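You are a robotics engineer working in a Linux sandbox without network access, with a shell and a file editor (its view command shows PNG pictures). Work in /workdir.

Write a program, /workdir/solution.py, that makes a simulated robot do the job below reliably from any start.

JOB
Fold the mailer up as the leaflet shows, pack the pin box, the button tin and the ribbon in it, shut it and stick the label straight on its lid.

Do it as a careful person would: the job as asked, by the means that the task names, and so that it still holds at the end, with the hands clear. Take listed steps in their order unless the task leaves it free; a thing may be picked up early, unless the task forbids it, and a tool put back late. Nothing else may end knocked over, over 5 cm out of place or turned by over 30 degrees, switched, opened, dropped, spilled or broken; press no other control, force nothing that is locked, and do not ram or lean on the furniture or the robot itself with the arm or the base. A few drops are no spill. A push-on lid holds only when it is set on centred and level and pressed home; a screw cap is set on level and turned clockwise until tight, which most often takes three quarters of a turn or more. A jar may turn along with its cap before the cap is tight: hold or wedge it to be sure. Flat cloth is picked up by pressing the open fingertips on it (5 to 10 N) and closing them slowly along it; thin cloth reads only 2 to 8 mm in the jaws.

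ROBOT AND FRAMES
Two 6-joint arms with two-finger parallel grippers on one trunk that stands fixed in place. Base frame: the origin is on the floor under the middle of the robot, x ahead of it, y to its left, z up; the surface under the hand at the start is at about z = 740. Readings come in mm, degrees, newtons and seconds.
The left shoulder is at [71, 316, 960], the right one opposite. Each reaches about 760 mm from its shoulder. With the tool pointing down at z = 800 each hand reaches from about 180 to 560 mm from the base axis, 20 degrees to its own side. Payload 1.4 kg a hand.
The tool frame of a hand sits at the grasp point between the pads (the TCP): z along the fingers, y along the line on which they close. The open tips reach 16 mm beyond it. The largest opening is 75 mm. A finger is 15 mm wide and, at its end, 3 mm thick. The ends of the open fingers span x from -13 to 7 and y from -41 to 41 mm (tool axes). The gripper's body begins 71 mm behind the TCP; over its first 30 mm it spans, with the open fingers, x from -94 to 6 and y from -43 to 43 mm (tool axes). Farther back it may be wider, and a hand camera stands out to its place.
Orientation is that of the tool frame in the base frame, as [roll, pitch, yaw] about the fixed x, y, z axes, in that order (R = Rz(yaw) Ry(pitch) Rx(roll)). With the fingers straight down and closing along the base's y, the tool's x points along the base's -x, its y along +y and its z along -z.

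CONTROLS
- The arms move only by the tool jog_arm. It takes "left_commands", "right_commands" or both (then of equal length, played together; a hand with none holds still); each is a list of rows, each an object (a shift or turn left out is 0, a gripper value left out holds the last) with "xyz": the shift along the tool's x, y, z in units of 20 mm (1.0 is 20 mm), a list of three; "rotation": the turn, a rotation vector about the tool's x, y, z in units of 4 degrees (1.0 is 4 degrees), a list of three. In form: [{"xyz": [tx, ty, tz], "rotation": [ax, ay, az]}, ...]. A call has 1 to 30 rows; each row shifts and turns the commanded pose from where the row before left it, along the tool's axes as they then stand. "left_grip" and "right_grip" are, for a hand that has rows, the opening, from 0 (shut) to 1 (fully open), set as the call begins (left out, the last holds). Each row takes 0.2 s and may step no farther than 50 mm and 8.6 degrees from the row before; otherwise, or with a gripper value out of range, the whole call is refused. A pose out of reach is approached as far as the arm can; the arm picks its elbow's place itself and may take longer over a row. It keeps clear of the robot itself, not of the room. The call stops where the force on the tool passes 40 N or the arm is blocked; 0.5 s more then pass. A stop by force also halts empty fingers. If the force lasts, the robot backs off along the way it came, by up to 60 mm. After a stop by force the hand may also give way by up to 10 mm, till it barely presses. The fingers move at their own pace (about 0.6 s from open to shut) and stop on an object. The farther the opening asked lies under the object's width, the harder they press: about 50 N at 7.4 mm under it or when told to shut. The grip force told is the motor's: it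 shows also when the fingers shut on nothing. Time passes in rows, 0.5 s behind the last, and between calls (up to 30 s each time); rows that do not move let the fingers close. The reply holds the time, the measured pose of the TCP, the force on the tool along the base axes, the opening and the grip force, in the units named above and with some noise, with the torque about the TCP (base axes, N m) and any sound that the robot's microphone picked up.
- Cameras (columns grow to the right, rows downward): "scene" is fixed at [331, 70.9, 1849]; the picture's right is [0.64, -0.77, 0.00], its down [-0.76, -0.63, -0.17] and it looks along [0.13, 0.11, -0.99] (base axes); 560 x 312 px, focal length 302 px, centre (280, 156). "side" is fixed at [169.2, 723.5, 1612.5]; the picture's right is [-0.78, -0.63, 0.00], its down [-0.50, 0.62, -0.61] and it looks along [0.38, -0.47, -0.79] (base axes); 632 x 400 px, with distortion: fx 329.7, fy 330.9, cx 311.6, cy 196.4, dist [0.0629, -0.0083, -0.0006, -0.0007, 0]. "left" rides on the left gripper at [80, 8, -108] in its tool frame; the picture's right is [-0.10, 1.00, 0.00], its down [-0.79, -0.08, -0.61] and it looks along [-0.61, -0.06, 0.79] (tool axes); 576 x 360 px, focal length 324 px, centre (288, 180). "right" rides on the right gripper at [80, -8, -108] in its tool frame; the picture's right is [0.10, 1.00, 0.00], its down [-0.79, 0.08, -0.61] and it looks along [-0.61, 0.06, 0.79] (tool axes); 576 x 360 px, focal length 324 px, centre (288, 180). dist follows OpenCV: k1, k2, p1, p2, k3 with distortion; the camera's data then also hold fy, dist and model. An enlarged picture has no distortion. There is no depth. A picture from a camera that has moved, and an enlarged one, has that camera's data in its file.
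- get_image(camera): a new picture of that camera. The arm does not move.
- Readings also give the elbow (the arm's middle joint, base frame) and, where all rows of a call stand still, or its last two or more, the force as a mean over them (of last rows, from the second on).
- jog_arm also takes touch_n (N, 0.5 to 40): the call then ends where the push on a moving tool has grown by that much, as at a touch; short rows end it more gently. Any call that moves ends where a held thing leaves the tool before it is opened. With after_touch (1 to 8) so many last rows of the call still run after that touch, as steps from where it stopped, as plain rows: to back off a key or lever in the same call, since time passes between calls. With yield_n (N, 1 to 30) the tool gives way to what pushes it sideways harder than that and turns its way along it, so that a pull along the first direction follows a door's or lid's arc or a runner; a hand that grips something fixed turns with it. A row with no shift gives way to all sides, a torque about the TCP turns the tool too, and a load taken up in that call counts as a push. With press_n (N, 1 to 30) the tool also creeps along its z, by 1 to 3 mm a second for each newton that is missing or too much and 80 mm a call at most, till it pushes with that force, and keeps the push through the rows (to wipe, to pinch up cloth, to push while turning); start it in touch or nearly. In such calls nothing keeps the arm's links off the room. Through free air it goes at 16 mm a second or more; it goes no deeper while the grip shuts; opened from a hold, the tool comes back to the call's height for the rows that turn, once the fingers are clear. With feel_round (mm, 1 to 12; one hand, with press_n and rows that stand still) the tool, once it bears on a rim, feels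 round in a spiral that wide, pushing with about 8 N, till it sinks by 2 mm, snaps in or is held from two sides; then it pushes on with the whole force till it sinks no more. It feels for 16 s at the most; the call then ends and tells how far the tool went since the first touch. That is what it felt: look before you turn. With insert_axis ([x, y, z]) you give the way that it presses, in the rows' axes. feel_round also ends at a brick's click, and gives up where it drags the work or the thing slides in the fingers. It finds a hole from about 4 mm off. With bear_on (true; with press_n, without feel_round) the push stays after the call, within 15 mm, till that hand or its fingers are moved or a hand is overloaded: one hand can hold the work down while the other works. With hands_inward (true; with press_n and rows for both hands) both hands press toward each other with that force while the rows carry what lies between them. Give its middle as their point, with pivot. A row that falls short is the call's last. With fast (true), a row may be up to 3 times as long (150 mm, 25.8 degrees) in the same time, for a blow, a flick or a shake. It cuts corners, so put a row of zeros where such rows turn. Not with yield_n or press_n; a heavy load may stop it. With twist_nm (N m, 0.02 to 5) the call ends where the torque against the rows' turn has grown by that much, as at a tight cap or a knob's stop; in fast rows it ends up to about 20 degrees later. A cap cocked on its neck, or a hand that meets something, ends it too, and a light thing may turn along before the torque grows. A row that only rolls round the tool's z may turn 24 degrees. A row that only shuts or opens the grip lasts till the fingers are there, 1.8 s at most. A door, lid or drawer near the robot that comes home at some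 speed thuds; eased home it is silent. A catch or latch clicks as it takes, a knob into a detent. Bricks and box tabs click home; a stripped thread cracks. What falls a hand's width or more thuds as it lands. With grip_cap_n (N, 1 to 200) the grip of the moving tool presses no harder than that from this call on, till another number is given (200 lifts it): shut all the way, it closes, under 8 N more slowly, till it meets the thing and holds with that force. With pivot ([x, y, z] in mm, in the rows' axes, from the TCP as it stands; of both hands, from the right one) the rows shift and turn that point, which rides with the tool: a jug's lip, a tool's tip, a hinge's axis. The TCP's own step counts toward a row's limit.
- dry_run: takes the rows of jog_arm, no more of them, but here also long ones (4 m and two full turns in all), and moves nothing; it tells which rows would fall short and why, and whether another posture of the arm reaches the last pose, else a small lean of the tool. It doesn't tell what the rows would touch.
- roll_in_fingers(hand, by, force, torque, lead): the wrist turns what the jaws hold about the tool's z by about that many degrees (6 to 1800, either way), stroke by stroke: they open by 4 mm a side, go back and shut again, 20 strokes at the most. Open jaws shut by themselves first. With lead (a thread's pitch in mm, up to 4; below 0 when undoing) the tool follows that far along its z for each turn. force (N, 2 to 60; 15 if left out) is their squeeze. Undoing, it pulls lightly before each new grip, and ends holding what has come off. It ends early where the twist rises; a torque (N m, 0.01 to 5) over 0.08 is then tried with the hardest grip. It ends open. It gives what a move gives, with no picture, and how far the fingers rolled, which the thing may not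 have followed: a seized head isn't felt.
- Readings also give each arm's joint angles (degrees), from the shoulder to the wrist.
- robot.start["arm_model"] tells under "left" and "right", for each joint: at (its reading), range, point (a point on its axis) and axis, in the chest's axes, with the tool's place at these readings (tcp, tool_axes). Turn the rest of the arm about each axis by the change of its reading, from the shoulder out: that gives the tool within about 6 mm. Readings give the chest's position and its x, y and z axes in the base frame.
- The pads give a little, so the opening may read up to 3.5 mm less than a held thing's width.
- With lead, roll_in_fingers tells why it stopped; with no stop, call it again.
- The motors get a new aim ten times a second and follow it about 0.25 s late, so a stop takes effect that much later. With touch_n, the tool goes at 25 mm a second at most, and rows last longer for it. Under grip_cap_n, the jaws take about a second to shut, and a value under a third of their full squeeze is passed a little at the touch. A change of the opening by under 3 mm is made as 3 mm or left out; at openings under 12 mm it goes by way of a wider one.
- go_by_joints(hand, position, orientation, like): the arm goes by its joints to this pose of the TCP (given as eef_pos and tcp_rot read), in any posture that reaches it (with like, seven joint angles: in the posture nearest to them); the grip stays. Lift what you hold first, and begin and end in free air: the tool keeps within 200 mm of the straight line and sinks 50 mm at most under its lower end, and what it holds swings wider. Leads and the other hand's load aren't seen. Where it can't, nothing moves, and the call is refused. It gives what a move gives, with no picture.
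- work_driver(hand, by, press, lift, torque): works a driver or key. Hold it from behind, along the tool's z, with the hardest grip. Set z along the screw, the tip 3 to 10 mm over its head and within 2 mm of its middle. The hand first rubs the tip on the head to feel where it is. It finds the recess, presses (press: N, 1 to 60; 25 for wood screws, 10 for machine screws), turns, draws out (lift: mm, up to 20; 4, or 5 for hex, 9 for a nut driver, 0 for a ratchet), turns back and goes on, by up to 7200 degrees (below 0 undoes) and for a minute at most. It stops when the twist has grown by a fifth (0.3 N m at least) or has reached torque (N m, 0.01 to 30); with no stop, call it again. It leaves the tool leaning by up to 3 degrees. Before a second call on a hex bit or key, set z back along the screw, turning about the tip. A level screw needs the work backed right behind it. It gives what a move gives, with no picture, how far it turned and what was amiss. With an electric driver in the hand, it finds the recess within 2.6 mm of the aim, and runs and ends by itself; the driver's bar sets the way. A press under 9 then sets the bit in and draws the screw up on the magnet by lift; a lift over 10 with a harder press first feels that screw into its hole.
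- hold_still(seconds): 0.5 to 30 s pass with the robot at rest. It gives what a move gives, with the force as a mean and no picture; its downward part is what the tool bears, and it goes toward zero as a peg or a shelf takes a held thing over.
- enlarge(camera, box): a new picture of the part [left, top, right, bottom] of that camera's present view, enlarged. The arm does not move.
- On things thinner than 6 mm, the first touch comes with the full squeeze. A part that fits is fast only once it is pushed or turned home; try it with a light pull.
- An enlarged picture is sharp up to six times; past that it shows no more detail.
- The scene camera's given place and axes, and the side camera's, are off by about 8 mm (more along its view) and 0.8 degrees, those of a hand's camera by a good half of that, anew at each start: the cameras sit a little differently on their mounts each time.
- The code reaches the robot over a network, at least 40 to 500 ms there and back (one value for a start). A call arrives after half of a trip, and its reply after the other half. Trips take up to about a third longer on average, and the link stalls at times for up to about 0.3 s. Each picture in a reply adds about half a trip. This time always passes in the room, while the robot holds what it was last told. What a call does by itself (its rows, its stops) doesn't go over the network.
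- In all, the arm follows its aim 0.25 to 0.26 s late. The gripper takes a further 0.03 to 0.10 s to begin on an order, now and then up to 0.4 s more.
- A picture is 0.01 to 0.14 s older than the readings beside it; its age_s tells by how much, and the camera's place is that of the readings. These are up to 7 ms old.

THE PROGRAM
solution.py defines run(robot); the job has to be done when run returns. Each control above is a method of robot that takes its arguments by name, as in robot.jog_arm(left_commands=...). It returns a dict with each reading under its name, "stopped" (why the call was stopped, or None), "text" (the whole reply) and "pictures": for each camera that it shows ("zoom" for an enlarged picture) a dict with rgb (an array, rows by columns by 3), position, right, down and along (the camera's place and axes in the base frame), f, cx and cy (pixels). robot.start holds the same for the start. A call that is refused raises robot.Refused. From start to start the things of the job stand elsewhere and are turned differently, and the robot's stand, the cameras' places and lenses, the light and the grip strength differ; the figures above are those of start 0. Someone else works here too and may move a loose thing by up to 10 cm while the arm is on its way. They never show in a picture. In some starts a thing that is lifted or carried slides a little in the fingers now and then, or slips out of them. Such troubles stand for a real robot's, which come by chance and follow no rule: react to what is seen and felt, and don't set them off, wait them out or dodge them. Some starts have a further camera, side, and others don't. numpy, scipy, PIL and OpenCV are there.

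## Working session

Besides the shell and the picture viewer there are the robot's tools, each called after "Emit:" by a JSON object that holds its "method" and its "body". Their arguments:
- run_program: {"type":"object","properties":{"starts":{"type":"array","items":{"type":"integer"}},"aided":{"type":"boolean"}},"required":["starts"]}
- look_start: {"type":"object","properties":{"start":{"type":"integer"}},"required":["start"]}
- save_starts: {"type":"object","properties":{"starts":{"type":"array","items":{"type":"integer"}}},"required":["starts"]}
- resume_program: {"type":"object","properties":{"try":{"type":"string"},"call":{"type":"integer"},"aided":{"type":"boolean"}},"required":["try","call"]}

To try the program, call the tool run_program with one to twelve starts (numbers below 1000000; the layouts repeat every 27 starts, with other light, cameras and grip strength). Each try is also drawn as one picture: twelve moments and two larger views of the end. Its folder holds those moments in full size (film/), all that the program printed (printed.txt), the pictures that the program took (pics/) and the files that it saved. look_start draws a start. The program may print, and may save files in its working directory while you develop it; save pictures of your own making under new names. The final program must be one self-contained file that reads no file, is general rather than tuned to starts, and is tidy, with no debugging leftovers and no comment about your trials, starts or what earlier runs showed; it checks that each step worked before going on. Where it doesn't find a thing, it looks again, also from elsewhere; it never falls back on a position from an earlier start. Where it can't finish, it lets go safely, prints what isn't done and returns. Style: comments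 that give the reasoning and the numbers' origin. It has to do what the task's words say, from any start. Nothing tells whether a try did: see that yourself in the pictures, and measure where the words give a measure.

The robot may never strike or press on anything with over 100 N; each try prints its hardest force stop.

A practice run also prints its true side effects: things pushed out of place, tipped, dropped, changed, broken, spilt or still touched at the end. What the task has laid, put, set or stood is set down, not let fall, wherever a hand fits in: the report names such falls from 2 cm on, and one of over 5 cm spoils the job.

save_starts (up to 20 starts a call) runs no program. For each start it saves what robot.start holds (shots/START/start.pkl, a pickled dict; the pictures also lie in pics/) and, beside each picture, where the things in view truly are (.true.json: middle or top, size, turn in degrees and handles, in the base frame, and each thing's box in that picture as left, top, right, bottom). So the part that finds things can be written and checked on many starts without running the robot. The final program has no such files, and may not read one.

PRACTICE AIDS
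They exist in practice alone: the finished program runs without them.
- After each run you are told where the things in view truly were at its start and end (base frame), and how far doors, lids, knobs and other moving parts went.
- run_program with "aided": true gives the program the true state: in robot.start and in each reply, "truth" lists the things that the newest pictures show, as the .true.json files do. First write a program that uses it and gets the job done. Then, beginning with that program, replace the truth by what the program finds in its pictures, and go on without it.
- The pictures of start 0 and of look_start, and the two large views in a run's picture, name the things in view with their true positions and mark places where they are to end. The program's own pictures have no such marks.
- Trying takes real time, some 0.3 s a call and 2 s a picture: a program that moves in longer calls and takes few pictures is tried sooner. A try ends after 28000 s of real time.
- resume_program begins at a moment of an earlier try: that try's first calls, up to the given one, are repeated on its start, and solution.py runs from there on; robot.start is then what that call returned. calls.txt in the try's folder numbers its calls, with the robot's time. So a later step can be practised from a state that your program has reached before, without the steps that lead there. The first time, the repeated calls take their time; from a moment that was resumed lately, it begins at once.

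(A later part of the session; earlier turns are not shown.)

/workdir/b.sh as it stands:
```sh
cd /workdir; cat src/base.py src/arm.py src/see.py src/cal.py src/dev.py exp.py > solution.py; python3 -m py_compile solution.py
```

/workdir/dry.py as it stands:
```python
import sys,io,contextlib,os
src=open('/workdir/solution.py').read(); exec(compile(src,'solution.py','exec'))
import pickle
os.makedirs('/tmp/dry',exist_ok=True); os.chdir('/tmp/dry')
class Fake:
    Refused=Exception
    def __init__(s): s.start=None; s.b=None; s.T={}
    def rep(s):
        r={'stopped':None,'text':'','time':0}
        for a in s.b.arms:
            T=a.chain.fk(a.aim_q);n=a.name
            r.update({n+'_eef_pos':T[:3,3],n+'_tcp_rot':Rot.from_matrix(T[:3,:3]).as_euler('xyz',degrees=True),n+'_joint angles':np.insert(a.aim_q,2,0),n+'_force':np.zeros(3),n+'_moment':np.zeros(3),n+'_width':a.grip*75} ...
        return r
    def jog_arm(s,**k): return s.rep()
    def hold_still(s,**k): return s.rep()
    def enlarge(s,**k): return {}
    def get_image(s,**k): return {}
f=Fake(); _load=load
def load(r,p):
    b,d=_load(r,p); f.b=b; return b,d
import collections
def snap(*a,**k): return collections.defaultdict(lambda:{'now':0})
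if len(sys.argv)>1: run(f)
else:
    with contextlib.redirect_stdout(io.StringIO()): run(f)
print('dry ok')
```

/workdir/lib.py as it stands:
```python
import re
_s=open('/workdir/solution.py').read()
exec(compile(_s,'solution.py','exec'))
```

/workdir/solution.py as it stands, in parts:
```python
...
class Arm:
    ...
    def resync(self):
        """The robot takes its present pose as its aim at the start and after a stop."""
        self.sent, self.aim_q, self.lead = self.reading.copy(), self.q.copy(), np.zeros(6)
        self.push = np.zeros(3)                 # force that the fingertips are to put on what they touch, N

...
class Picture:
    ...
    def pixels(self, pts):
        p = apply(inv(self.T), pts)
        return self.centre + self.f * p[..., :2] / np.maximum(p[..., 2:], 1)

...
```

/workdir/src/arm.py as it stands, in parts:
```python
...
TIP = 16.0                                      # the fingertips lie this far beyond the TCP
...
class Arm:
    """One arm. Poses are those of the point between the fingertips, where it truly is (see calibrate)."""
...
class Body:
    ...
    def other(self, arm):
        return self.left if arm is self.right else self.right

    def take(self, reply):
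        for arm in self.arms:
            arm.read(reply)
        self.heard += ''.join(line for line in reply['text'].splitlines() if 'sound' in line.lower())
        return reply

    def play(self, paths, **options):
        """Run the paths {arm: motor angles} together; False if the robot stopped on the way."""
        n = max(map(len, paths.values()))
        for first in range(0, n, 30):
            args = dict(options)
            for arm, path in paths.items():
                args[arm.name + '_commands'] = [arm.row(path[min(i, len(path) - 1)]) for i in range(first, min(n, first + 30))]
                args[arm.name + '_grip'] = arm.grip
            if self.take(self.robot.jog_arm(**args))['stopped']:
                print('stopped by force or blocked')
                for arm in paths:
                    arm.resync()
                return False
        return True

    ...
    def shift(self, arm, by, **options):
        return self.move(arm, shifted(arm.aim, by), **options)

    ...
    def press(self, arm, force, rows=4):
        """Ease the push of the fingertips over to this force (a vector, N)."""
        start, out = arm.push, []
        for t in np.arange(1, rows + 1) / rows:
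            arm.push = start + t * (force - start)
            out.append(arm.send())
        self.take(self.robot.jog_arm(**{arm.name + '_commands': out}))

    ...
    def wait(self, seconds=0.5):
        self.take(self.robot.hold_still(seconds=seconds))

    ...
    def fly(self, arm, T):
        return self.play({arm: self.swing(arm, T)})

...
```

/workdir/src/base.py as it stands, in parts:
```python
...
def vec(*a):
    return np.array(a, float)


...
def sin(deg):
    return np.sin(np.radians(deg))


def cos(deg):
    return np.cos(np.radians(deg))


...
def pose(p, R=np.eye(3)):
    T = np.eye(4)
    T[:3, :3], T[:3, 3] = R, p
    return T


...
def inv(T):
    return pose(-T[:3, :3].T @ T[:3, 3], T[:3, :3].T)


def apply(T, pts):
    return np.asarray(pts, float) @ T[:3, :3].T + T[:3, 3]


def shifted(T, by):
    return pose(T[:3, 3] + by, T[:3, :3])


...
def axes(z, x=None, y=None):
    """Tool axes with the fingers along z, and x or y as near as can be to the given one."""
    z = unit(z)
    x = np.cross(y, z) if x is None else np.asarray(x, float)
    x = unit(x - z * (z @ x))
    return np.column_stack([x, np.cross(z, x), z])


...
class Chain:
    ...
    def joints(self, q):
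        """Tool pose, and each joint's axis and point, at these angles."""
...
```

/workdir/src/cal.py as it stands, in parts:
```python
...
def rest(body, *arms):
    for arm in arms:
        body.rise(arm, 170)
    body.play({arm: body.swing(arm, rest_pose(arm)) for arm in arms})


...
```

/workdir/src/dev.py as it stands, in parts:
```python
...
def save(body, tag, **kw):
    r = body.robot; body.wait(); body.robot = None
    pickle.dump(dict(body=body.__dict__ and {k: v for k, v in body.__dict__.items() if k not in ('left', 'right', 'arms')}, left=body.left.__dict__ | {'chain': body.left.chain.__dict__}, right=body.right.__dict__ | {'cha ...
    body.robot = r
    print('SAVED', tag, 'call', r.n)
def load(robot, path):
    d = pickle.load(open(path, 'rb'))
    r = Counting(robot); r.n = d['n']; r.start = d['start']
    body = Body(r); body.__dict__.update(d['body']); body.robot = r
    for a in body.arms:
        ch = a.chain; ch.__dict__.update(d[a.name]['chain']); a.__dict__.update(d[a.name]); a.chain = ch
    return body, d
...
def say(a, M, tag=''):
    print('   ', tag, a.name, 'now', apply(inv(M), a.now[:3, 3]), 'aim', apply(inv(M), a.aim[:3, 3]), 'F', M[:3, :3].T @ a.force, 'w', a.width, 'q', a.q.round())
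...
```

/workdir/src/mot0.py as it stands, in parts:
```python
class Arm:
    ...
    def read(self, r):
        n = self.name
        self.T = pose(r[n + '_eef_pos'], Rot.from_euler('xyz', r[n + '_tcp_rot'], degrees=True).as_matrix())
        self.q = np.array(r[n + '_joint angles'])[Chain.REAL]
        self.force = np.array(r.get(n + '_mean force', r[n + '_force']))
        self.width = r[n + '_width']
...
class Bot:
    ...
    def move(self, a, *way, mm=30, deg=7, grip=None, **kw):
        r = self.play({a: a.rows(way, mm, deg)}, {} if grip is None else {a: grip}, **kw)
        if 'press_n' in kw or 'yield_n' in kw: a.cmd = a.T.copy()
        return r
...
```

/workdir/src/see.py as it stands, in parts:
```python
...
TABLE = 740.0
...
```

View /workdir/m1.png

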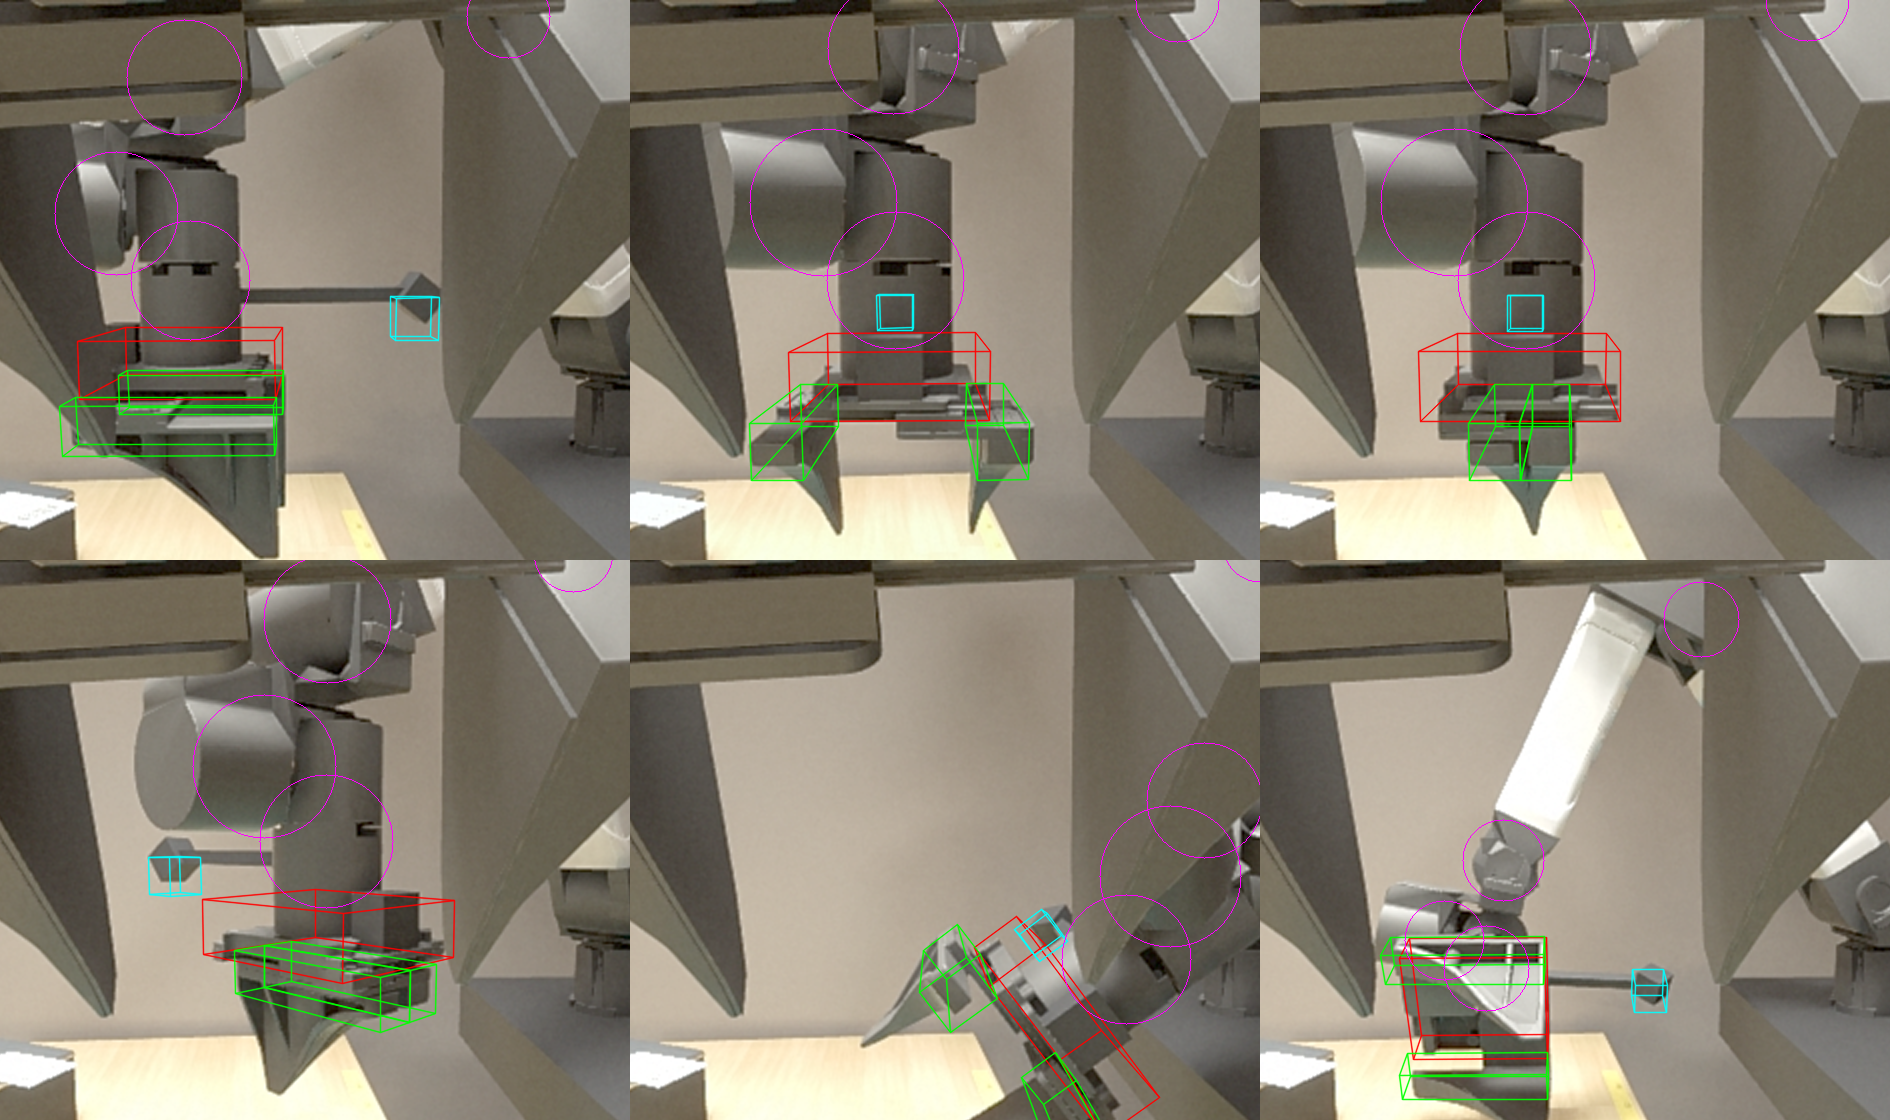

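```bash
cd /workdir && cat > src/shape.py <<'EOF'


# ---------------------------------------------------------------------------------------------- room that an arm takes
# Measured from pictures of one hand taken by the other. Tool axes, from the fingertips, in mm.

FINGER_BACK = vec(0, 24, 44, 55, 68)        # distance behind the tip,
FINGER_HEEL = vec(-6, -26, -48, -62, -94)   # where its sloping edge lies there (the straight one is at x = 6),
FINGER_THICK = vec(3, 6.5, 12, 16, 22)      # and how thick it is
PLATE = np.array([[x, y, z] for x in (-94, -44, 6) for y in (-43, 0, 43) for z in (-87, -104)])
LENS = vec(85, 0, -133)
AXLE = vec(-44, 0, -133)                    # the last joint's axis, where the camera's stalk sits on it
WRIST = vec(-44, 0, -182)


def outside(*beyond):
    """Distance from a solid, given how far points lie beyond each of its faces; below zero inside."""
    b = np.array(beyond)
    return np.sqrt((np.maximum(b, 0) ** 2).sum(0)) + np.minimum(b.max(0), 0)


class Shape:
    """An arm in one posture: wedges for the fingers, a slab for their rails and balls for the rest."""

    def __init__(self, arm, q, width):
        T, _, joint = arm.chain.joints(q + arm.offset)
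        self.T, self.width = T @ pose(TIP * Z), width
        lens, axle, wrist = apply(self.T, [LENS - 8 * arm.side * Y, AXLE, WRIST])
        runs = [(lens, lens, 1, 17), (axle, lens, 8, 7), (axle, wrist, 3, 33), (joint[4], 1.35 * joint[4] - 0.35 * wrist, 2, 39),
                (joint[3], joint[3], 1, 44), (joint[3], joint[2], 7, 36), (joint[2], joint[1], 5, 42)]
        self.balls = np.vstack([np.linspace(a, b, n) for a, b, n, _ in runs])
        self.radii = np.concatenate([np.full(n, r) for _, _, n, r in runs])

    def corners(self):
        fingers = [np.c_[x + 0 * FINGER_BACK, s * (self.width / 2 + FINGER_THICK), -FINGER_BACK] for x in (FINGER_HEEL, 6) for s in (1, -1)]
        return apply(self.T, np.vstack(fingers + [PLATE]))

    def from_fingers(self, pts):
        x, y, z = apply(inv(self.T), pts).T
        y = np.abs(y) - self.width / 2
        return outside(np.maximum(-y, y - np.interp(-z, FINGER_BACK, FINGER_THICK)), np.maximum(z, -87 - z),
                       np.maximum(x - 6, 0.65 * (np.interp(-z, FINGER_BACK, FINGER_HEEL) - x)))

    def from_rest(self, pts):
        x, y, z = apply(inv(self.T), pts).T
        balls = np.sqrt(np.maximum((pts ** 2).sum(1)[:, None] + (self.balls ** 2).sum(1) - 2 * pts @ self.balls.T, 0)) - self.radii
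        return np.minimum(outside(np.abs(x + 44) - 50, np.abs(y) - 43, np.abs(z + 95.5) - 8.5), balls.min(1))

    def points(self):
        corners = self.corners()
        return np.vstack([corners, self.balls]), np.r_[np.zeros(len(corners)), self.radii]

    def from_arm(self, other):
        return min((np.minimum(a.from_fingers(pts), a.from_rest(pts)) - radii).min()
                   for a, (pts, radii) in ((self, other.points()), (other, self.points())))
EOF
sed -i 's#src/arm.py#src/arm.py src/shape.py#' b.sh; sh b.sh; cat > t_fit.py <<'EOF'
from lib import *
class F: start=None; Refused=Exception
body,d=load(F,'/workdir/runs/017_start2/a.pkl'); L,R=body.arms
L.offset=R.offset=np.zeros(6)
out,ql,keys=pickle.load(open('runs/018_start2/dry.pkl','rb'))
SL=Shape(L,ql,75)
rows=[]
for k,q,t in out:
    S=Shape(R,q,0); rows.append((S.from_arm(SL),'ok' if 'every' in t else 'arm' if 'other arm' in t and 'no clear' in t else 'body' if 'body' in t else 'x',S,k))
for lab in ('ok','arm'):
    v=np.sort([r[0] for r in rows if r[1]==lab and r[3]=='arm']); print(lab,v[:25] if lab=='ok' else v[-25:])
B=[(r[2].points(),r[1]=='body') for r in rows if r[1] in('ok','body')]
P=np.array([b[0][0][:-4] for b in B]);rad=B[0][0][1][:-4];y=np.array([b[1] for b in B])
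res=[]
for xb in range(100,200,5):
  for z1 in range(820,960,5):
    for z0 in (0,780,800,820,840,860,880):
        if z0>=z1: continue
        dd=(outside(P[...,0]-xb,np.maximum(P[...,2]-z1,z0-P[...,2]))-rad).min(1)
        for m in (0,10,20): res.append((((dd<m)!=y).sum(),xb,z0,z1,m))
res.sort();print(res[:8],y.sum(),len(y))
_,xb,z0,z1,m=res[0];dd=(outside(P[...,0]-xb,np.maximum(P[...,2]-z1,z0-P[...,2]))-rad).min(1)
print(np.sort(dd[y])[-20:],np.sort(dd[~y])[:20])
EOF
python3 t_fit.py
```

```text
ok [-35.9 -26.2 -24.3 -21.5 -20.3 -20.2 -19.7 -18.4 -18.4 -18.1 -16.2 -15.1 -15.  -14.8 -14.6 -13.7 -12.6 -12.2 -11.6 -10.4 -10.3 -10.1  -9.9  -9.6  -9.6]
arm [-9.  -8.8 -8.4 -8.3 -8.3 -8.1 -7.5 -7.4 -7.1 -7.  -6.9 -5.9 -5.5 -4.9 -4.8 -4.6 -3.8 -1.8 -1.1 -0.7 -0.3  3.1  5.4 11.3 22.5]
[(np.int64(14), 160, 0, 860, 0), (np.int64(15), 150, 0, 850, 10), (np.int64(16), 145, 0, 840, 20), (np.int64(16), 150, 780, 850, 10), (np.int64(17), 145, 780, 840, 20), (np.int64(17), 160, 780, 860, 0), (np.int64(18), 145, 0, 845, 20), (np.int64(18), 145, 800, 840, 20)] 276 832
[-2.3 -2.1 -2.  -2.  -1.6 -1.  -0.9 -0.7 -0.7 -0.4 -0.2  0.8  1.4  1.8  3.3  4.9  7.8 17.4 20.5 34.8] [-16.4  -7.5  -5.2  -4.4  -0.6   0.1   0.7   1.    1.4   1.6   1.9   2.1   3.    3.    3.1   3.2   3.9   4.1   4.1   4.4]
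```

```bash
cd /workdir
cat > t_lay.py <<'EOF'
from lib import *
import json
tiles=[];s=.22
for n in range(27):
    st=pickle.load(open(f'shots/{n}/start.pkl','rb'));p=Picture(st['pictures']['scene'])
    yy,xx=np.mgrid[0:int(1000*s),0:int(1300*s)]
    px=p.pixels(np.dstack([1050-yy/s,700-xx/s,0*xx+740])).astype(np.float32)
    im=cv2.remap(p.rgb[...,::-1].copy(),px[...,0],px[...,1],cv2.INTER_LINEAR)
    f=lambda x,y:(int((700-y)*s),int((1050-x)*s))
    cv2.line(im,f(160,450),f(160,-450),(0,0,255),1)
    for y in(300,-300): cv2.circle(im,f(60,y),int(470*s),(255,0,255),1)
    cv2.putText(im,str(n),(3,15),0,.5,(0,255,0),1);tiles.append(im)
tiles.append(0*im)
cv2.imwrite('m1.png',np.vstack([np.hstack(tiles[i:i+7]) for i in range(0,28,7)]))
EOF
python3 t_lay.py
```

```text
(no output)
```

View /workdir/m1.png

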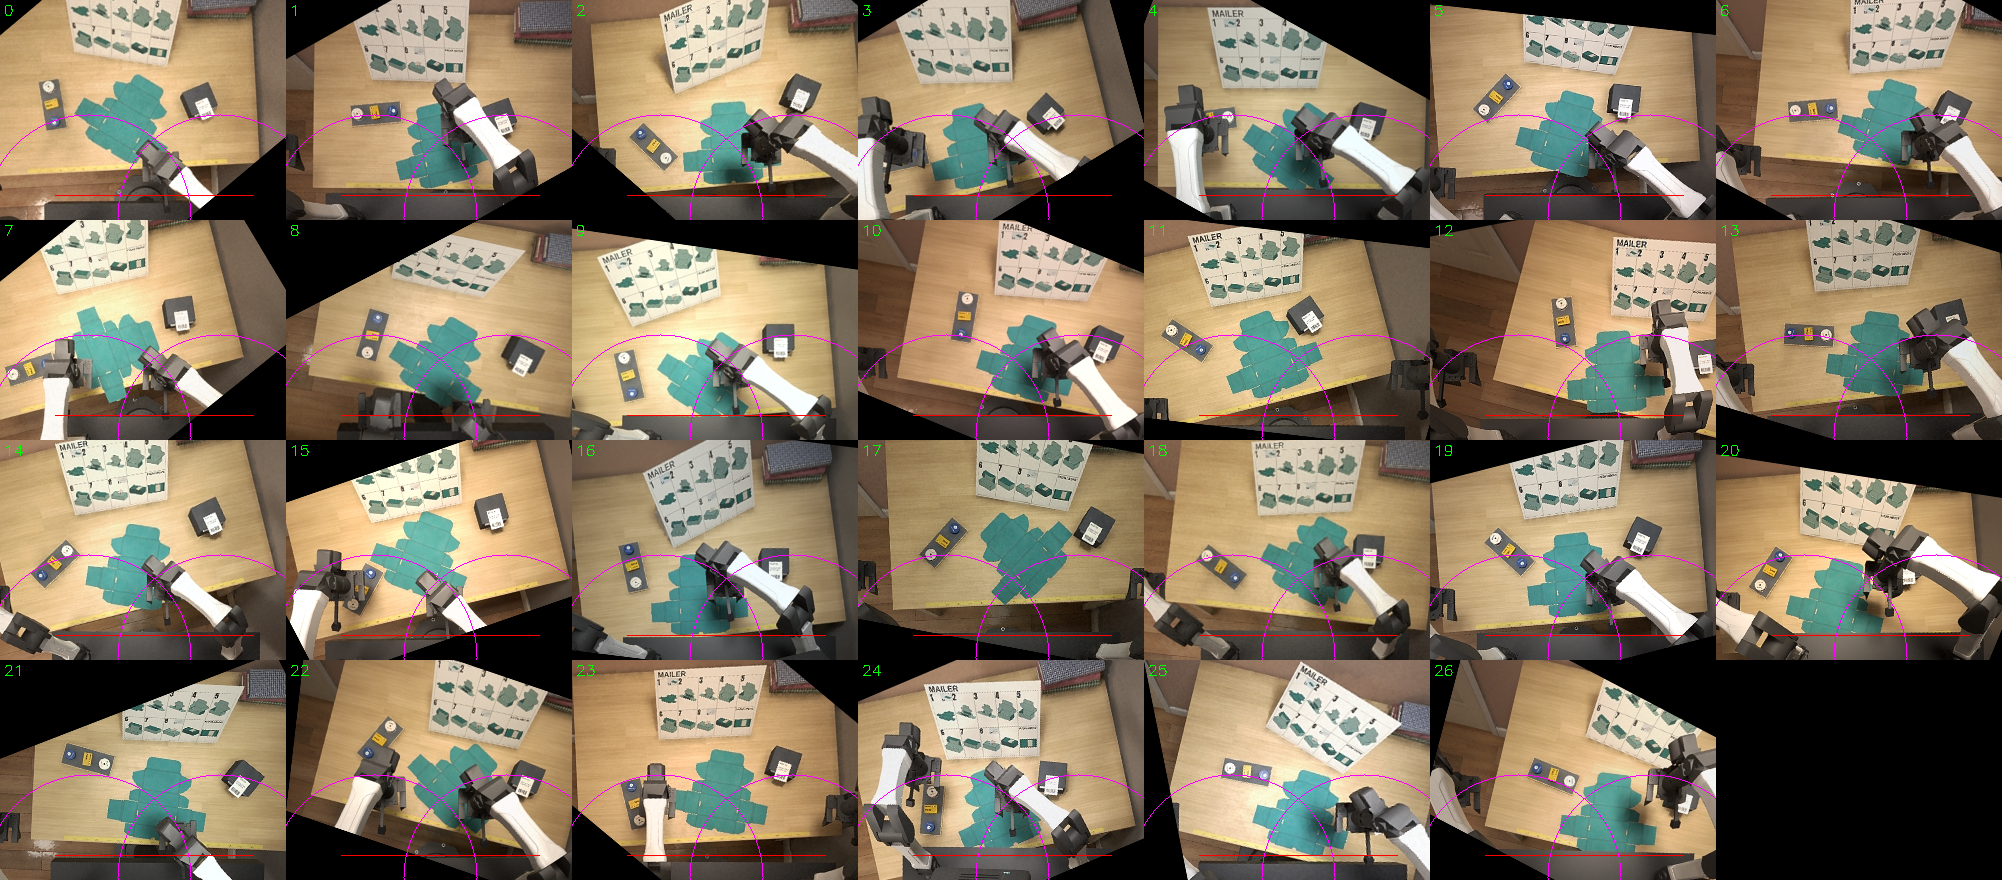

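```bash
cd /workdir && cat >> src/shape.py <<'EOF'

    def from_trunk(self):
        """The trunk's front and top, as found with dry runs."""
        pts, radii = self.points()
        return (outside(pts[:, 0] - 155, pts[:, 2] - 855) - radii).min()
EOF
python3 - <<'EOF'
s=open('/workdir/dry.py').read()
s=s.replace("f=Fake(); _load=load","""f=Fake(); _load=load
_row=Arm.row; worst={}
def row(a,q):
    S=Shape(a,q,a.grip*75); o=f.b.other(a); p,r=S.points()
    for k,v in (('trunk',S.from_trunk()),('arm',S.from_arm(Shape(o,o.aim_q,o.grip*75))),('table',(p[:,2]-r)[np.linalg.norm(p-S.T[:3,3],axis=1)>55].min()-TABLE)):
        if v<10: worst[k]=min(worst.get(k,99),round(v))
    return _row(a,q)
Arm.row=row""")
s=s.replace("def snap(*a,**k): return collections.defaultdict(lambda:{'now':0})","""def snap(*a,**k):
    if worst: print('TIGHT before',a[2],worst,file=sys.stderr); worst.clear()
    return collections.defaultdict(lambda:{'now':0})""")
open('/workdir/dry.py','w').write(s)
EOF
cat > exp.py <<'EOF'
def run(robot):
    body, d = load(robot, '/workdir/runs/015_start2/a.pkl'); M = d['M']; L, R = body.arms
    P = lambda p, Rm: M @ pose(p, Rm)
    U = M[:3, 0]; V = M[:3, 1]
    sn = lambda t: snap(body, M, t, at=(20, -50, 30), size=100, cams=('right',))
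    Rl = axes(vec(sin(35), 0, -cos(35)), x=-X)
    body.fly(L, P((-100, 0, 100), Rl)); body.move(L, P((-100, 0, 6), Rl), mm=15); body.press(L, -22 * Z)
    def at(th, r, tilt, back=1.5):
        return P(vec(22, -48 - r * cos(th) - back * sin(th), 1.5 + r * sin(th) - back * cos(th)) + 37.5 * vec(0, cos(tilt), sin(tilt)), axes(vec(0, sin(tilt), -cos(tilt)), x=X))
    A = at(0, 68, 30, back=0)
    body.move(R, shifted(A, 30 * Z + 10 * V)); body.move(R, shifted(A, 15 * Z), A, mm=10); say(R, M); body.press(R, -1 * Z)
    body.move(R, at(0, 55, 30, back=0), mm=4); say(R, M); sn('under'); R.push = 2 * V
    last = 5
    tl = lambda t: np.interp(t, [0, 30, 90, 150], [30, 30, 15, 10])
    rr = lambda t: np.interp(t, [5, 40], [56, 45])
    for th in (45, 60, 90, 105, 120, 135):
        body.move(R, *[at(t, rr(t), tl(t)) for t in np.arange(last, th + 1, 5)], mm=8); say(R, M); body.press(R, 0 * Z)
        sn(f'at {th}')
        if th in (60, 120): body.wait(10)
        last = max(15, th - 70)
        body.move(R, *[at(t, 45, tl(t)) for t in np.arange(th, last - 1, -10)], mm=15)
        sn('released')
    body.wait(30); sn('30s')
    body.shift(R, 100 * Z)
    save(body, 'a', M=M)
EOF
sh b.sh && python3 dry.py
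```

```text
dry okTIGHT before under {'arm': -6}
TIGHT before at 45 {'arm': -7}
TIGHT before released {'arm': -5}
TIGHT before at 60 {'arm': -7}
TIGHT before released {'arm': -4}
TIGHT before at 90 {'arm': -7}
TIGHT before released {'arm': -4}
TIGHT before at 105 {'arm': -5}
TIGHT before released {'arm': -5}
TIGHT before at 120 {'arm': -9}
TIGHT before released {'arm': -9}
TIGHT before at 135 {'arm': -9}
TIGHT before released {'arm': -9}
```

Emit:
{"method": "resume_program", "body": {"try": "015_start2", "call": 95, "aided": true}}

```text
start 2: the program ran to its end; ended at 298 s after 44 calls; force stops 0; side effects: mailer left side is still touched; picture: runs/021_start2/film.png
truly, at the start (base frame, mm): mailer middle [342.0, -5.0, 741.0], turned -86.0 degrees; pin box middle [394.0, 351.0, 756.0], turned 142.0 degrees; mailer inside top [346.0, -5.0, 743.0], turned -86.0 degrees; button tin middle [448.0, 407.0, 756.0], turned 124.0 degrees; ribbon middle [339.0, 294.0, 756.0], turned 156.0 degrees; label middle [576.0, -270.0, 815.0], turned -113.0 degrees; mailer front wall middle [263.0, -11.0, 741.0], turned to 0.0 degrees (shut 90.0, open 0.0); mailer right front ear middle [273.0, -122.0, 741.0], turned to -0.0 degrees (shut 90.0, open 0.0); mailer right outer wall middle [351.0, -129.0, 741.0], turned to -0.0 degrees (shut 90.0, open 0.0); mailer left front ear middle [256.0, 100.0, 741.0], turned to -0.0 degrees (shut 90.0, open 0.0); mailer back wall middle [422.0, 1.0, 741.0], turned to -0.0 degrees (shut 90.0, open 0.0); mailer right wall top middle [354.0, -162.0, 741.0], turned to -0.0 degrees (shut 90.0, open 0.0); mailer left outer wall middle [333.0, 119.0, 741.0], turned to -0.0 degrees (shut 90.0, open 0.0); mailer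 right back ear middle [428.0, -110.0, 741.0], turned to 0.0 degrees (shut 90.0, open 0.0); mailer right inner wall middle [356.0, -195.0, 741.0], turned to -0.0 degrees (shut 90.0, open 0.0); mailer left wall top middle [330.0, 153.0, 741.0], turned to -0.0 degrees (shut 90.0, open 0.0)
truly, at the end (base frame, mm): mailer middle [345.0, -6.0, 742.0], turned -85.0 degrees; pin box middle [394.0, 351.0, 756.0], turned 142.0 degrees; mailer inside top [349.0, -6.0, 743.0], turned -85.0 degrees; button tin middle [448.0, 407.0, 756.0], turned 124.0 degrees; ribbon middle [339.0, 294.0, 756.0], turned 156.0 degrees; label middle [576.0, -270.0, 815.0], turned -113.0 degrees; mailer left outer wall middle [334.0, 117.0, 741.0], turned to 0.0 degrees (shut 90.0, open 0.0); mailer left wall top middle [331.0, 151.0, 741.0], turned to 0.1 degrees (shut 90.0, open 0.0); mailer left front ear middle [258.0, 97.0, 746.0], turned to 0.0 degrees (shut 90.0, open 0.0); mailer left back ear middle [413.0, 112.0, 741.0], turned to 0.0 degrees (shut 90.0, open 0.0); mailer left inner wall middle [328.0, 184.0, 742.0], turned to -0.0 degrees (shut 90.0, open 0.0); mailer front wall middle [267.0, -13.0, 746.0], turned to 8.0 degrees (shut 90.0, open 0.0); mailer back wall middle [425.0, 1.0, 742.0], turned to 0.0 degrees (shut 90.0, open 0.0); mailer left lid wing middle [492.0, 112.0, 742.0], turned to 0.0 degrees (shut 90.0, open 0.0); mailer lid middle [502.0, 8.0, 742.0], turned to -0.0 degrees (shut 90.0, open 0.0); mailer right front ear middle [278.0, -124.0, 746.0], turned to 0.0 degrees (shut 90.0, open 0.0)
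truly, parts that move: mailer front wall turns from 90 (shut) to 0 (open) degrees: 0 at the start, 0 to 8 on the way, 8 at the end; mailer right front ear turns from 90 (shut) to 0 (open) degrees: -0 at the start, -0 to -0 on the way, 0 at the end; mailer right outer wall turns from 90 (shut) to 0 (open) degrees: -0 at the start, -0 to -0 on the way, -0 at the end; mailer left front ear turns from 90 (shut) to 0 (open) degrees: -0 at the start, -0 to -0 on the way, 0 at the end; mailer back wall turns from 90 (shut) to 0 (open) degrees: -0 at the start, -0 to -0 on the way, 0 at the end; mailer right wall top turns from 90 (shut) to 0 (open) degrees: -0 at the start, -0 to -0 on the way, -0 at the end; mailer left outer wall turns from 90 (shut) to 0 (open) degrees: -0 at the start, -0 to 0.1 on the way, 0 at the end; mailer right back ear turns from 90 (shut) to 0 (open) degrees: 0 at the start, 0 to 0 on the way, 0 at the end
   (100) right hand out of reach, approached as far as the arm can: row 1 (row 1: the arm would meet the robot's body; short by 8.0 mm and 0.0 degrees)
     right now [ 21.6 -74.4  47.9] aim [ 22.1 -83.6  20.2] F [0.3 0.4 1.8] w 74.9 q [ 68.  25. 125.  17. 113. -28.]
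     right now [ 24.7 -66.8  47.1] aim [ 22.1 -70.6  20.2] F [ 3.6 -3.1  0.9] w 74.9 q [ 66.  26. 124.  17. 113. -30.]
[103] under: F=8 | M [344.0, -6.0, 742.0] -85 tilt 0 
     right now [ 20.3 -27.5  82.6] aim [ 22.1 -47.3  48.8] F [ 1.3 -1.3 -1.7] w 74.9 q [ 61.  24. 117.  24. 110. -35.]
[106] at 45: F=8 | M [344.0, -6.0, 742.0] -85 tilt 0 
[108] released: F=8 | M [344.0, -6.0, 742.0] -85 tilt 0 
     right now [ 21.6 -27.2  82.4] aim [ 22.1 -37.2  54.1] F [ 4.4 -4.4  0. ] w 74.9 q [ 58.  25. 112.  30. 105. -37.]
[111] at 60: F=8 | M [344.0, -6.0, 742.0] -85 tilt 0 
[114] released: F=8 | M [344.0, -6.0, 742.0] -85 tilt 0 
     right now [22.  -3.5 85.7] aim [ 22.1 -13.3  56.2] F [ 2.6 -3.1  1.1] w 74.9 q [ 53.  30. 102.  39.  98. -41.]
[117] at 90: F=8 | M [345.0, -6.0, 742.0] -85 tilt 0 
[119] released: F=8 | M [345.0, -6.0, 742.0] -85 tilt 0 
     right now [20.1  7.9 83.8] aim [22.1 -1.4 54.3] F [ 3.2 -3.5  0.1] w 74.9 q [ 51.  32.  97.  41.  97. -42.]
[122] at 105: F=8 | M [345.0, -6.0, 742.0] -85 tilt 0 
[124] released: F=8 | M [345.0, -6.0, 742.0] -85 tilt 0 
     right now [21.5 19.9 78.4] aim [22.1  9.8 49.3] F [ 4.3 -6.2  0.8] w 74.9 q [ 49.  35.  95.  42.  96. -44.]
[127] at 120: F=8 | M [345.0, -6.0, 742.0] -85 tilt 0 
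[130] released: F=8 | M [345.0, -6.0, 742.0] -85 tilt 0 
     right now [20.5 24.7 74.1] aim [22.1 19.5 41.7] F [ 3.9 -6.2  1.9] w 74.9 q [ 48.  37.  92.  44.  94. -46.]
[133] at 135: F=8 | M [345.0, -6.0, 742.0] -85 tilt 0 
[135] released: F=8 | M [345.0, -6.0, 742.0] -85 tilt 0 
[137] 30s: F=8 | M [345.0, -6.0, 742.0] -85 tilt 0 
SAVED a call 139
```

```bash
cd /workdir && cat >> t_fit.py <<'EOF'
for q,w in (([68,25,125,17,113,-28],75),([68,18,131,20,109,-27],0)):
    S=Shape(R,vec(*q),w);p,r=S.points();dd=outside(p[:,0]-155,p[:,2]-855)-r;i=np.argsort(dd)[:4];print(i,dd[i],p[i].round().tolist(), S.balls[9:15].round().tolist())
for r,(k,q,t) in zip(rows,out):
    if r[1]=='body' and r[2].from_trunk()>8: print(round(r[2].from_trunk()),q,r[2].T[:3,3],t[70:130])
Q=np.array([q for r,(k,q,t) in zip(rows,out) if r[1]=='ok']);print(Q.min(0),Q.max(0))
i=np.argsort(np.linalg.norm((Q-vec(68,25,125,17,113,-28))*vec(1,1,1,.7,.5,.15),axis=1))[:6];print(Q[i])
EOF
python3 t_fit.py | tail -n +5
```

```text
[25  4 31 37] [18.8 19.7 21.8 25. ] [[174.0, 51.0, 857.0], [175.0, 51.0, 817.0], [177.0, 1.0, 856.0], [180.0, -49.0, 855.0]] [[203.0, 1.0, 901.0], [192.0, 0.0, 923.0], [181.0, -1.0, 945.0], [195.0, 35.0, 954.0], [200.0, 47.0, 957.0], [175.0, -16.0, 1017.0]]
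[24 30 36 37] [ 7.4 10.2 13.2 16. ] [[162.0, 24.0, 856.0], [165.0, -26.0, 855.0], [168.0, -76.0, 854.0], [162.0, -76.0, 869.0]] [[188.0, -26.0, 914.0], [179.0, -27.0, 936.0], [170.0, -28.0, 959.0], [184.0, 8.0, 967.0], [189.0, 20.0, 970.0], [165.0, -41.0, 1032.0]]
41 [  7.   -4.7 148.1  37.   79.4 -13.8] [ 204.2 -259.1  807.3] t's body; short by 19.0 mm and 3.0 degrees; no clear posture
28 [-33.7 -38.9 159.4  49.1  58.   -1. ] [ 191.4 -272.6  859.6] t's body; short by 62.0 mm and 17.0 degrees; no clear postur
13 [ 30.8  -4.4 148.9  36.5  89.3  14.4] [ 177.  -214.8  803.3] t's body; short by 25.0 mm and 2.0 degrees; no clear posture
23 [ -9.4  -9.7 155.2  32.   84.3  21.9] [ 197.7 -288.1  796.8] t's body; short by 19.0 mm and 3.0 degrees; no clear posture
10 [ 77.3  13.7 131.8   7.6 123.5  98.7] [208.3  66.  828.6] t's body; short by 3.0 mm and 1.0 degrees; no clear posture 
8 [ 76.7  38.8  78.4  73.6 107.7 116.6] [169.6  86.  848. ] t's body; short by 11.0 mm and 1.0 degrees; no clear posture
[ -41.2  -24.5   14.2  -81.2   17.6 -116.7] [ 89.3  86.7 173.7  86.8 154.1 116.8]
[[ 59.   25.6 125.3  11.   98.7   2.9]
 [ 67.3  19.5 119.1  24.3 101.2 -94.4]
 [ 61.7  30.8 114.6  15.6 113.9 -73.1]
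 [ 69.5  28.6 114.   28.9 118.1   9.6]
 [ 65.7  17.8 119.8  30.6 100.6 -64.4]
 [ 64.9  23.1 124.5  33.5 130.7  16.4]]
```

```bash
cd /workdir && sed -i 's/pts\[:, 0\] - 155, pts\[:, 2\] - 855/pts[:, 0] - 170, pts[:, 2] - 865/' src/shape.py && python3 - <<'EOF'
s=open('/workdir/src/arm.py').read()
s=s.replace("""            if self.take(self.robot.jog_arm(**args))['stopped']:
                print('stopped by force or blocked')
""","""            reply = self.take(self.robot.jog_arm(**args))
            if reply['stopped'] or 'out of reach' in reply['text']:
""")
open('/workdir/src/arm.py','w').write(s)
s=open('/workdir/exp.py').read()
s=s.replace('68, 30','68, 18').replace('55, 30','55, 18').replace('[30, 30, 15, 10]','[18, 20, 15, 10]').replace('vec(22,','vec(40,').replace('(-100, 0,','(-105, 0,').replace('2 * V\n','3 * V\n')
open('/workdir/exp.py','w').write(s)
EOF
sh b.sh && python3 dry.py
```

```text
dry okTIGHT before under {'arm': 1}
TIGHT before at 45 {'arm': 6}
TIGHT before released {'arm': 9}
TIGHT before at 60 {'arm': 7}
TIGHT before released {'arm': 9}
TIGHT before at 90 {'arm': 8}
TIGHT before released {'arm': 9}
TIGHT before at 105 {'arm': 6}
TIGHT before released {'arm': 6}
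TIGHT before at 120 {'arm': 6}
TIGHT before released {'arm': 6}
TIGHT before at 135 {'arm': 6}
TIGHT before released {'arm': 6}
```

Emit:
{"method": "resume_program", "body": {"try": "015_start2", "call": 95, "aided": true}}

```text
start 2: the program ran to its end; ended at 297 s after 44 calls; force stops 0; side effects: mailer left side is still touched; picture: runs/022_start2/film.png
truly, at the start (base frame, mm): mailer middle [342.0, -5.0, 741.0], turned -86.0 degrees; pin box middle [394.0, 351.0, 756.0], turned 142.0 degrees; mailer inside top [346.0, -5.0, 743.0], turned -86.0 degrees; button tin middle [448.0, 407.0, 756.0], turned 124.0 degrees; ribbon middle [339.0, 294.0, 756.0], turned 156.0 degrees; label middle [576.0, -270.0, 815.0], turned -113.0 degrees; mailer front wall middle [263.0, -11.0, 741.0], turned to 0.0 degrees (shut 90.0, open 0.0); mailer right front ear middle [273.0, -122.0, 741.0], turned to -0.0 degrees (shut 90.0, open 0.0); mailer right outer wall middle [351.0, -129.0, 741.0], turned to -0.0 degrees (shut 90.0, open 0.0); mailer left front ear middle [256.0, 100.0, 741.0], turned to -0.0 degrees (shut 90.0, open 0.0); mailer back wall middle [422.0, 1.0, 741.0], turned to -0.0 degrees (shut 90.0, open 0.0); mailer right wall top middle [354.0, -162.0, 741.0], turned to -0.0 degrees (shut 90.0, open 0.0); mailer left outer wall middle [333.0, 119.0, 741.0], turned to -0.0 degrees (shut 90.0, open 0.0); mailer right back ear middle [428.0, -110.0, 741.0], turned to 0.0 degrees (shut 90.0, open 0.0); mailer right inner wall middle [356.0, -195.0, 741.0], turned to -0.0 degrees (shut 90.0, open 0.0); mailer left wall top middle [330.0, 153.0, 741.0], turned to -0.0 degrees (shut 90.0, open 0.0)
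truly, at the end (base frame, mm): mailer middle [349.0, -7.0, 742.0], turned -84.0 degrees; pin box middle [394.0, 351.0, 756.0], turned 142.0 degrees; mailer inside top [353.0, -7.0, 743.0], turned -84.0 degrees; button tin middle [448.0, 407.0, 756.0], turned 124.0 degrees; ribbon middle [339.0, 294.0, 756.0], turned 156.0 degrees; label middle [576.0, -270.0, 815.0], turned -113.0 degrees; mailer left outer wall middle [335.0, 116.0, 741.0], turned to -0.0 degrees (shut 90.0, open 0.0); mailer left wall top middle [331.0, 150.0, 741.0], turned to 0.2 degrees (shut 90.0, open 0.0); mailer left front ear middle [259.0, 95.0, 747.0], turned to 1.4 degrees (shut 90.0, open 0.0); mailer left inner wall middle [328.0, 183.0, 742.0], turned to -0.0 degrees (shut 90.0, open 0.0); mailer left back ear middle [414.0, 112.0, 742.0], turned to 1.3 degrees (shut 90.0, open 0.0); mailer front wall middle [270.0, -16.0, 747.0], turned to 9.7 degrees (shut 90.0, open 0.0); mailer back wall middle [428.0, 2.0, 742.0], turned to 0.0 degrees (shut 90.0, open 0.0); mailer left lid wing middle [493.0, 114.0, 742.0], turned to 1.4 degrees (shut 90.0, open 0.0); mailer right front ear middle [284.0, -126.0, 746.0], turned to 0.0 degrees (shut 90.0, open 0.0); mailer lid middle [505.0, 10.0, 742.0], turned to -0.0 degrees (shut 90.0, open 0.0)
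truly, parts that move: mailer front wall turns from 90 (shut) to 0 (open) degrees: 0 at the start, 0 to 21.5 on the way, 9.7 at the end; mailer right front ear turns from 90 (shut) to 0 (open) degrees: -0 at the start, -0 to -0 on the way, 0 at the end; mailer right outer wall turns from 90 (shut) to 0 (open) degrees: -0 at the start, -0 to -0 on the way, -0 at the end; mailer left front ear turns from 90 (shut) to 0 (open) degrees: -0 at the start, -0 to 3.4 on the way, 1.4 at the end; mailer back wall turns from 90 (shut) to 0 (open) degrees: -0 at the start, -0 to 0.5 on the way, 0 at the end; mailer right wall top turns from 90 (shut) to 0 (open) degrees: -0 at the start, -0 to -0 on the way, -0 at the end; mailer left outer wall turns from 90 (shut) to 0 (open) degrees: -0 at the start, -0 to 5.5 on the way, -0 at the end; mailer right back ear turns from 90 (shut) to 0 (open) degrees: 0 at the start, 0 to 0 on the way, 0 at the end
     right now [ 40.7 -80.8  12.9] aim [ 40.1 -80.4  13.1] F [-0.8 -0.2  7.8] w 74.9 q [ 62.  29. 125.  17. 102. -32.]
     right now [ 41.3 -78.4  11.4] aim [ 40.1 -67.4  13.1] F [ 1.8 -5.6  4.9] w 74.9 q [ 61.  29. 124.  19. 100. -34.]
[103] under: F=8 | M [344.0, -6.0, 742.0] -85 tilt 0 
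     right now [ 43.5 -59.1  35.2] aim [ 40.1 -45.4  44.3] F [-0.8 -5.8 -2.7] w 74.9 q [ 57.  27. 120.  25.  99. -37.]
[106] at 45: F=21 lfe=2 lbe=4 LO=4 | M [348.0, -6.0, 748.0] -84 tilt 4 
[108] released: F=11 lfe=1 lbe=1 | M [348.0, -7.0, 742.0] -84 tilt 0 
     right now [ 43. -60.  40.] aim [ 40.1 -36.1  51. ] F [-0.7 -6.8 -1.4] w 74.9 q [ 56.  27. 117.  29.  97. -37.]
[111] at 60: F=20 B=0 lfe=3 lbe=5 LO=5 | M [348.0, -6.0, 750.0] -84 tilt 5 
[114] released: F=12 lfe=1 lbe=1 | M [348.0, -7.0, 742.0] -84 tilt 0 
     right now [ 40.7 -13.6  55.7] aim [ 40.1 -13.3  56.2] F [ 1.4 -2.1  0.4] w 74.9 q [ 52.  29. 110.  31.  98. -42.]
[117] at 90: F=10 lfe=1 lbe=1 | M [348.0, -7.0, 742.0] -84 tilt 0 
[119] released: F=10 lfe=1 lbe=1 | M [348.0, -7.0, 742.0] -84 tilt 0 
     right now [40.  -2.7 53.9] aim [40.1 -1.4 54.3] F [ 3.3 -4.6  1.1] w 74.9 q [ 50.  31. 107.  33.  97. -44.]
[122] at 105: F=10 lfe=1 lbe=1 | M [348.0, -7.0, 742.0] -84 tilt 0 
[124] released: F=10 lfe=1 lbe=1 | M [348.0, -7.0, 742.0] -84 tilt 0 
     right now [40.9  9.5 47.6] aim [40.1  9.8 49.3] F [ 3.2 -5.1  0.2] w 74.9 q [ 48.  34. 104.  34.  96. -45.]
[127] at 120: F=10 lfe=1 lbe=1 | M [348.0, -7.0, 742.0] -84 tilt 0 
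[130] released: F=10 lfe=1 lbe=1 | M [348.0, -7.0, 742.0] -84 tilt 0 
     right now [40.2 18.1 42.3] aim [40.1 19.5 41.7] F [ 1.4 -2.9  1.1] w 74.9 q [ 47.  36. 101.  35.  95. -46.]
[133] at 135: F=10 lfe=1 lbe=1 | M [349.0, -7.0, 742.0] -84 tilt 0 
[135] released: F=10 lfe=1 lbe=1 | M [349.0, -7.0, 742.0] -84 tilt 0 
[137] 30s: F=10 lfe=1 lbe=1 | M [349.0, -7.0, 742.0] -84 tilt 0 
SAVED a call 139
```

```bash
cd /workdir && python3 - <<'EOF'
s=open('/workdir/exp.py').read()
s=s.replace('vec(40,','vec(70,').replace('(-105, 0,','(-55, 0,').replace('sin(35), 0, -cos(35)','sin(42), 0, -cos(42)').replace('3 * V\n','1 * V\n').replace('[5, 40], [56, 45]','[5, 25, 50], [58, 56, 45]')
open('/workdir/exp.py','w').write(s)
EOF
sh b.sh && python3 dry.py
```

```text
dry okTIGHT before under {'arm': -18}
TIGHT before at 45 {'arm': 2}
TIGHT before released {'arm': 3}
TIGHT before at 60 {'arm': 2}
TIGHT before released {'arm': 3}
TIGHT before at 90 {'arm': 2}
TIGHT before released {'arm': 3}
TIGHT before at 105 {'arm': 2}
TIGHT before released {'arm': 2}
TIGHT before at 120 {'arm': 2}
TIGHT before released {'arm': 2}
TIGHT before at 135 {'arm': 2}
TIGHT before released {'arm': 2}
```

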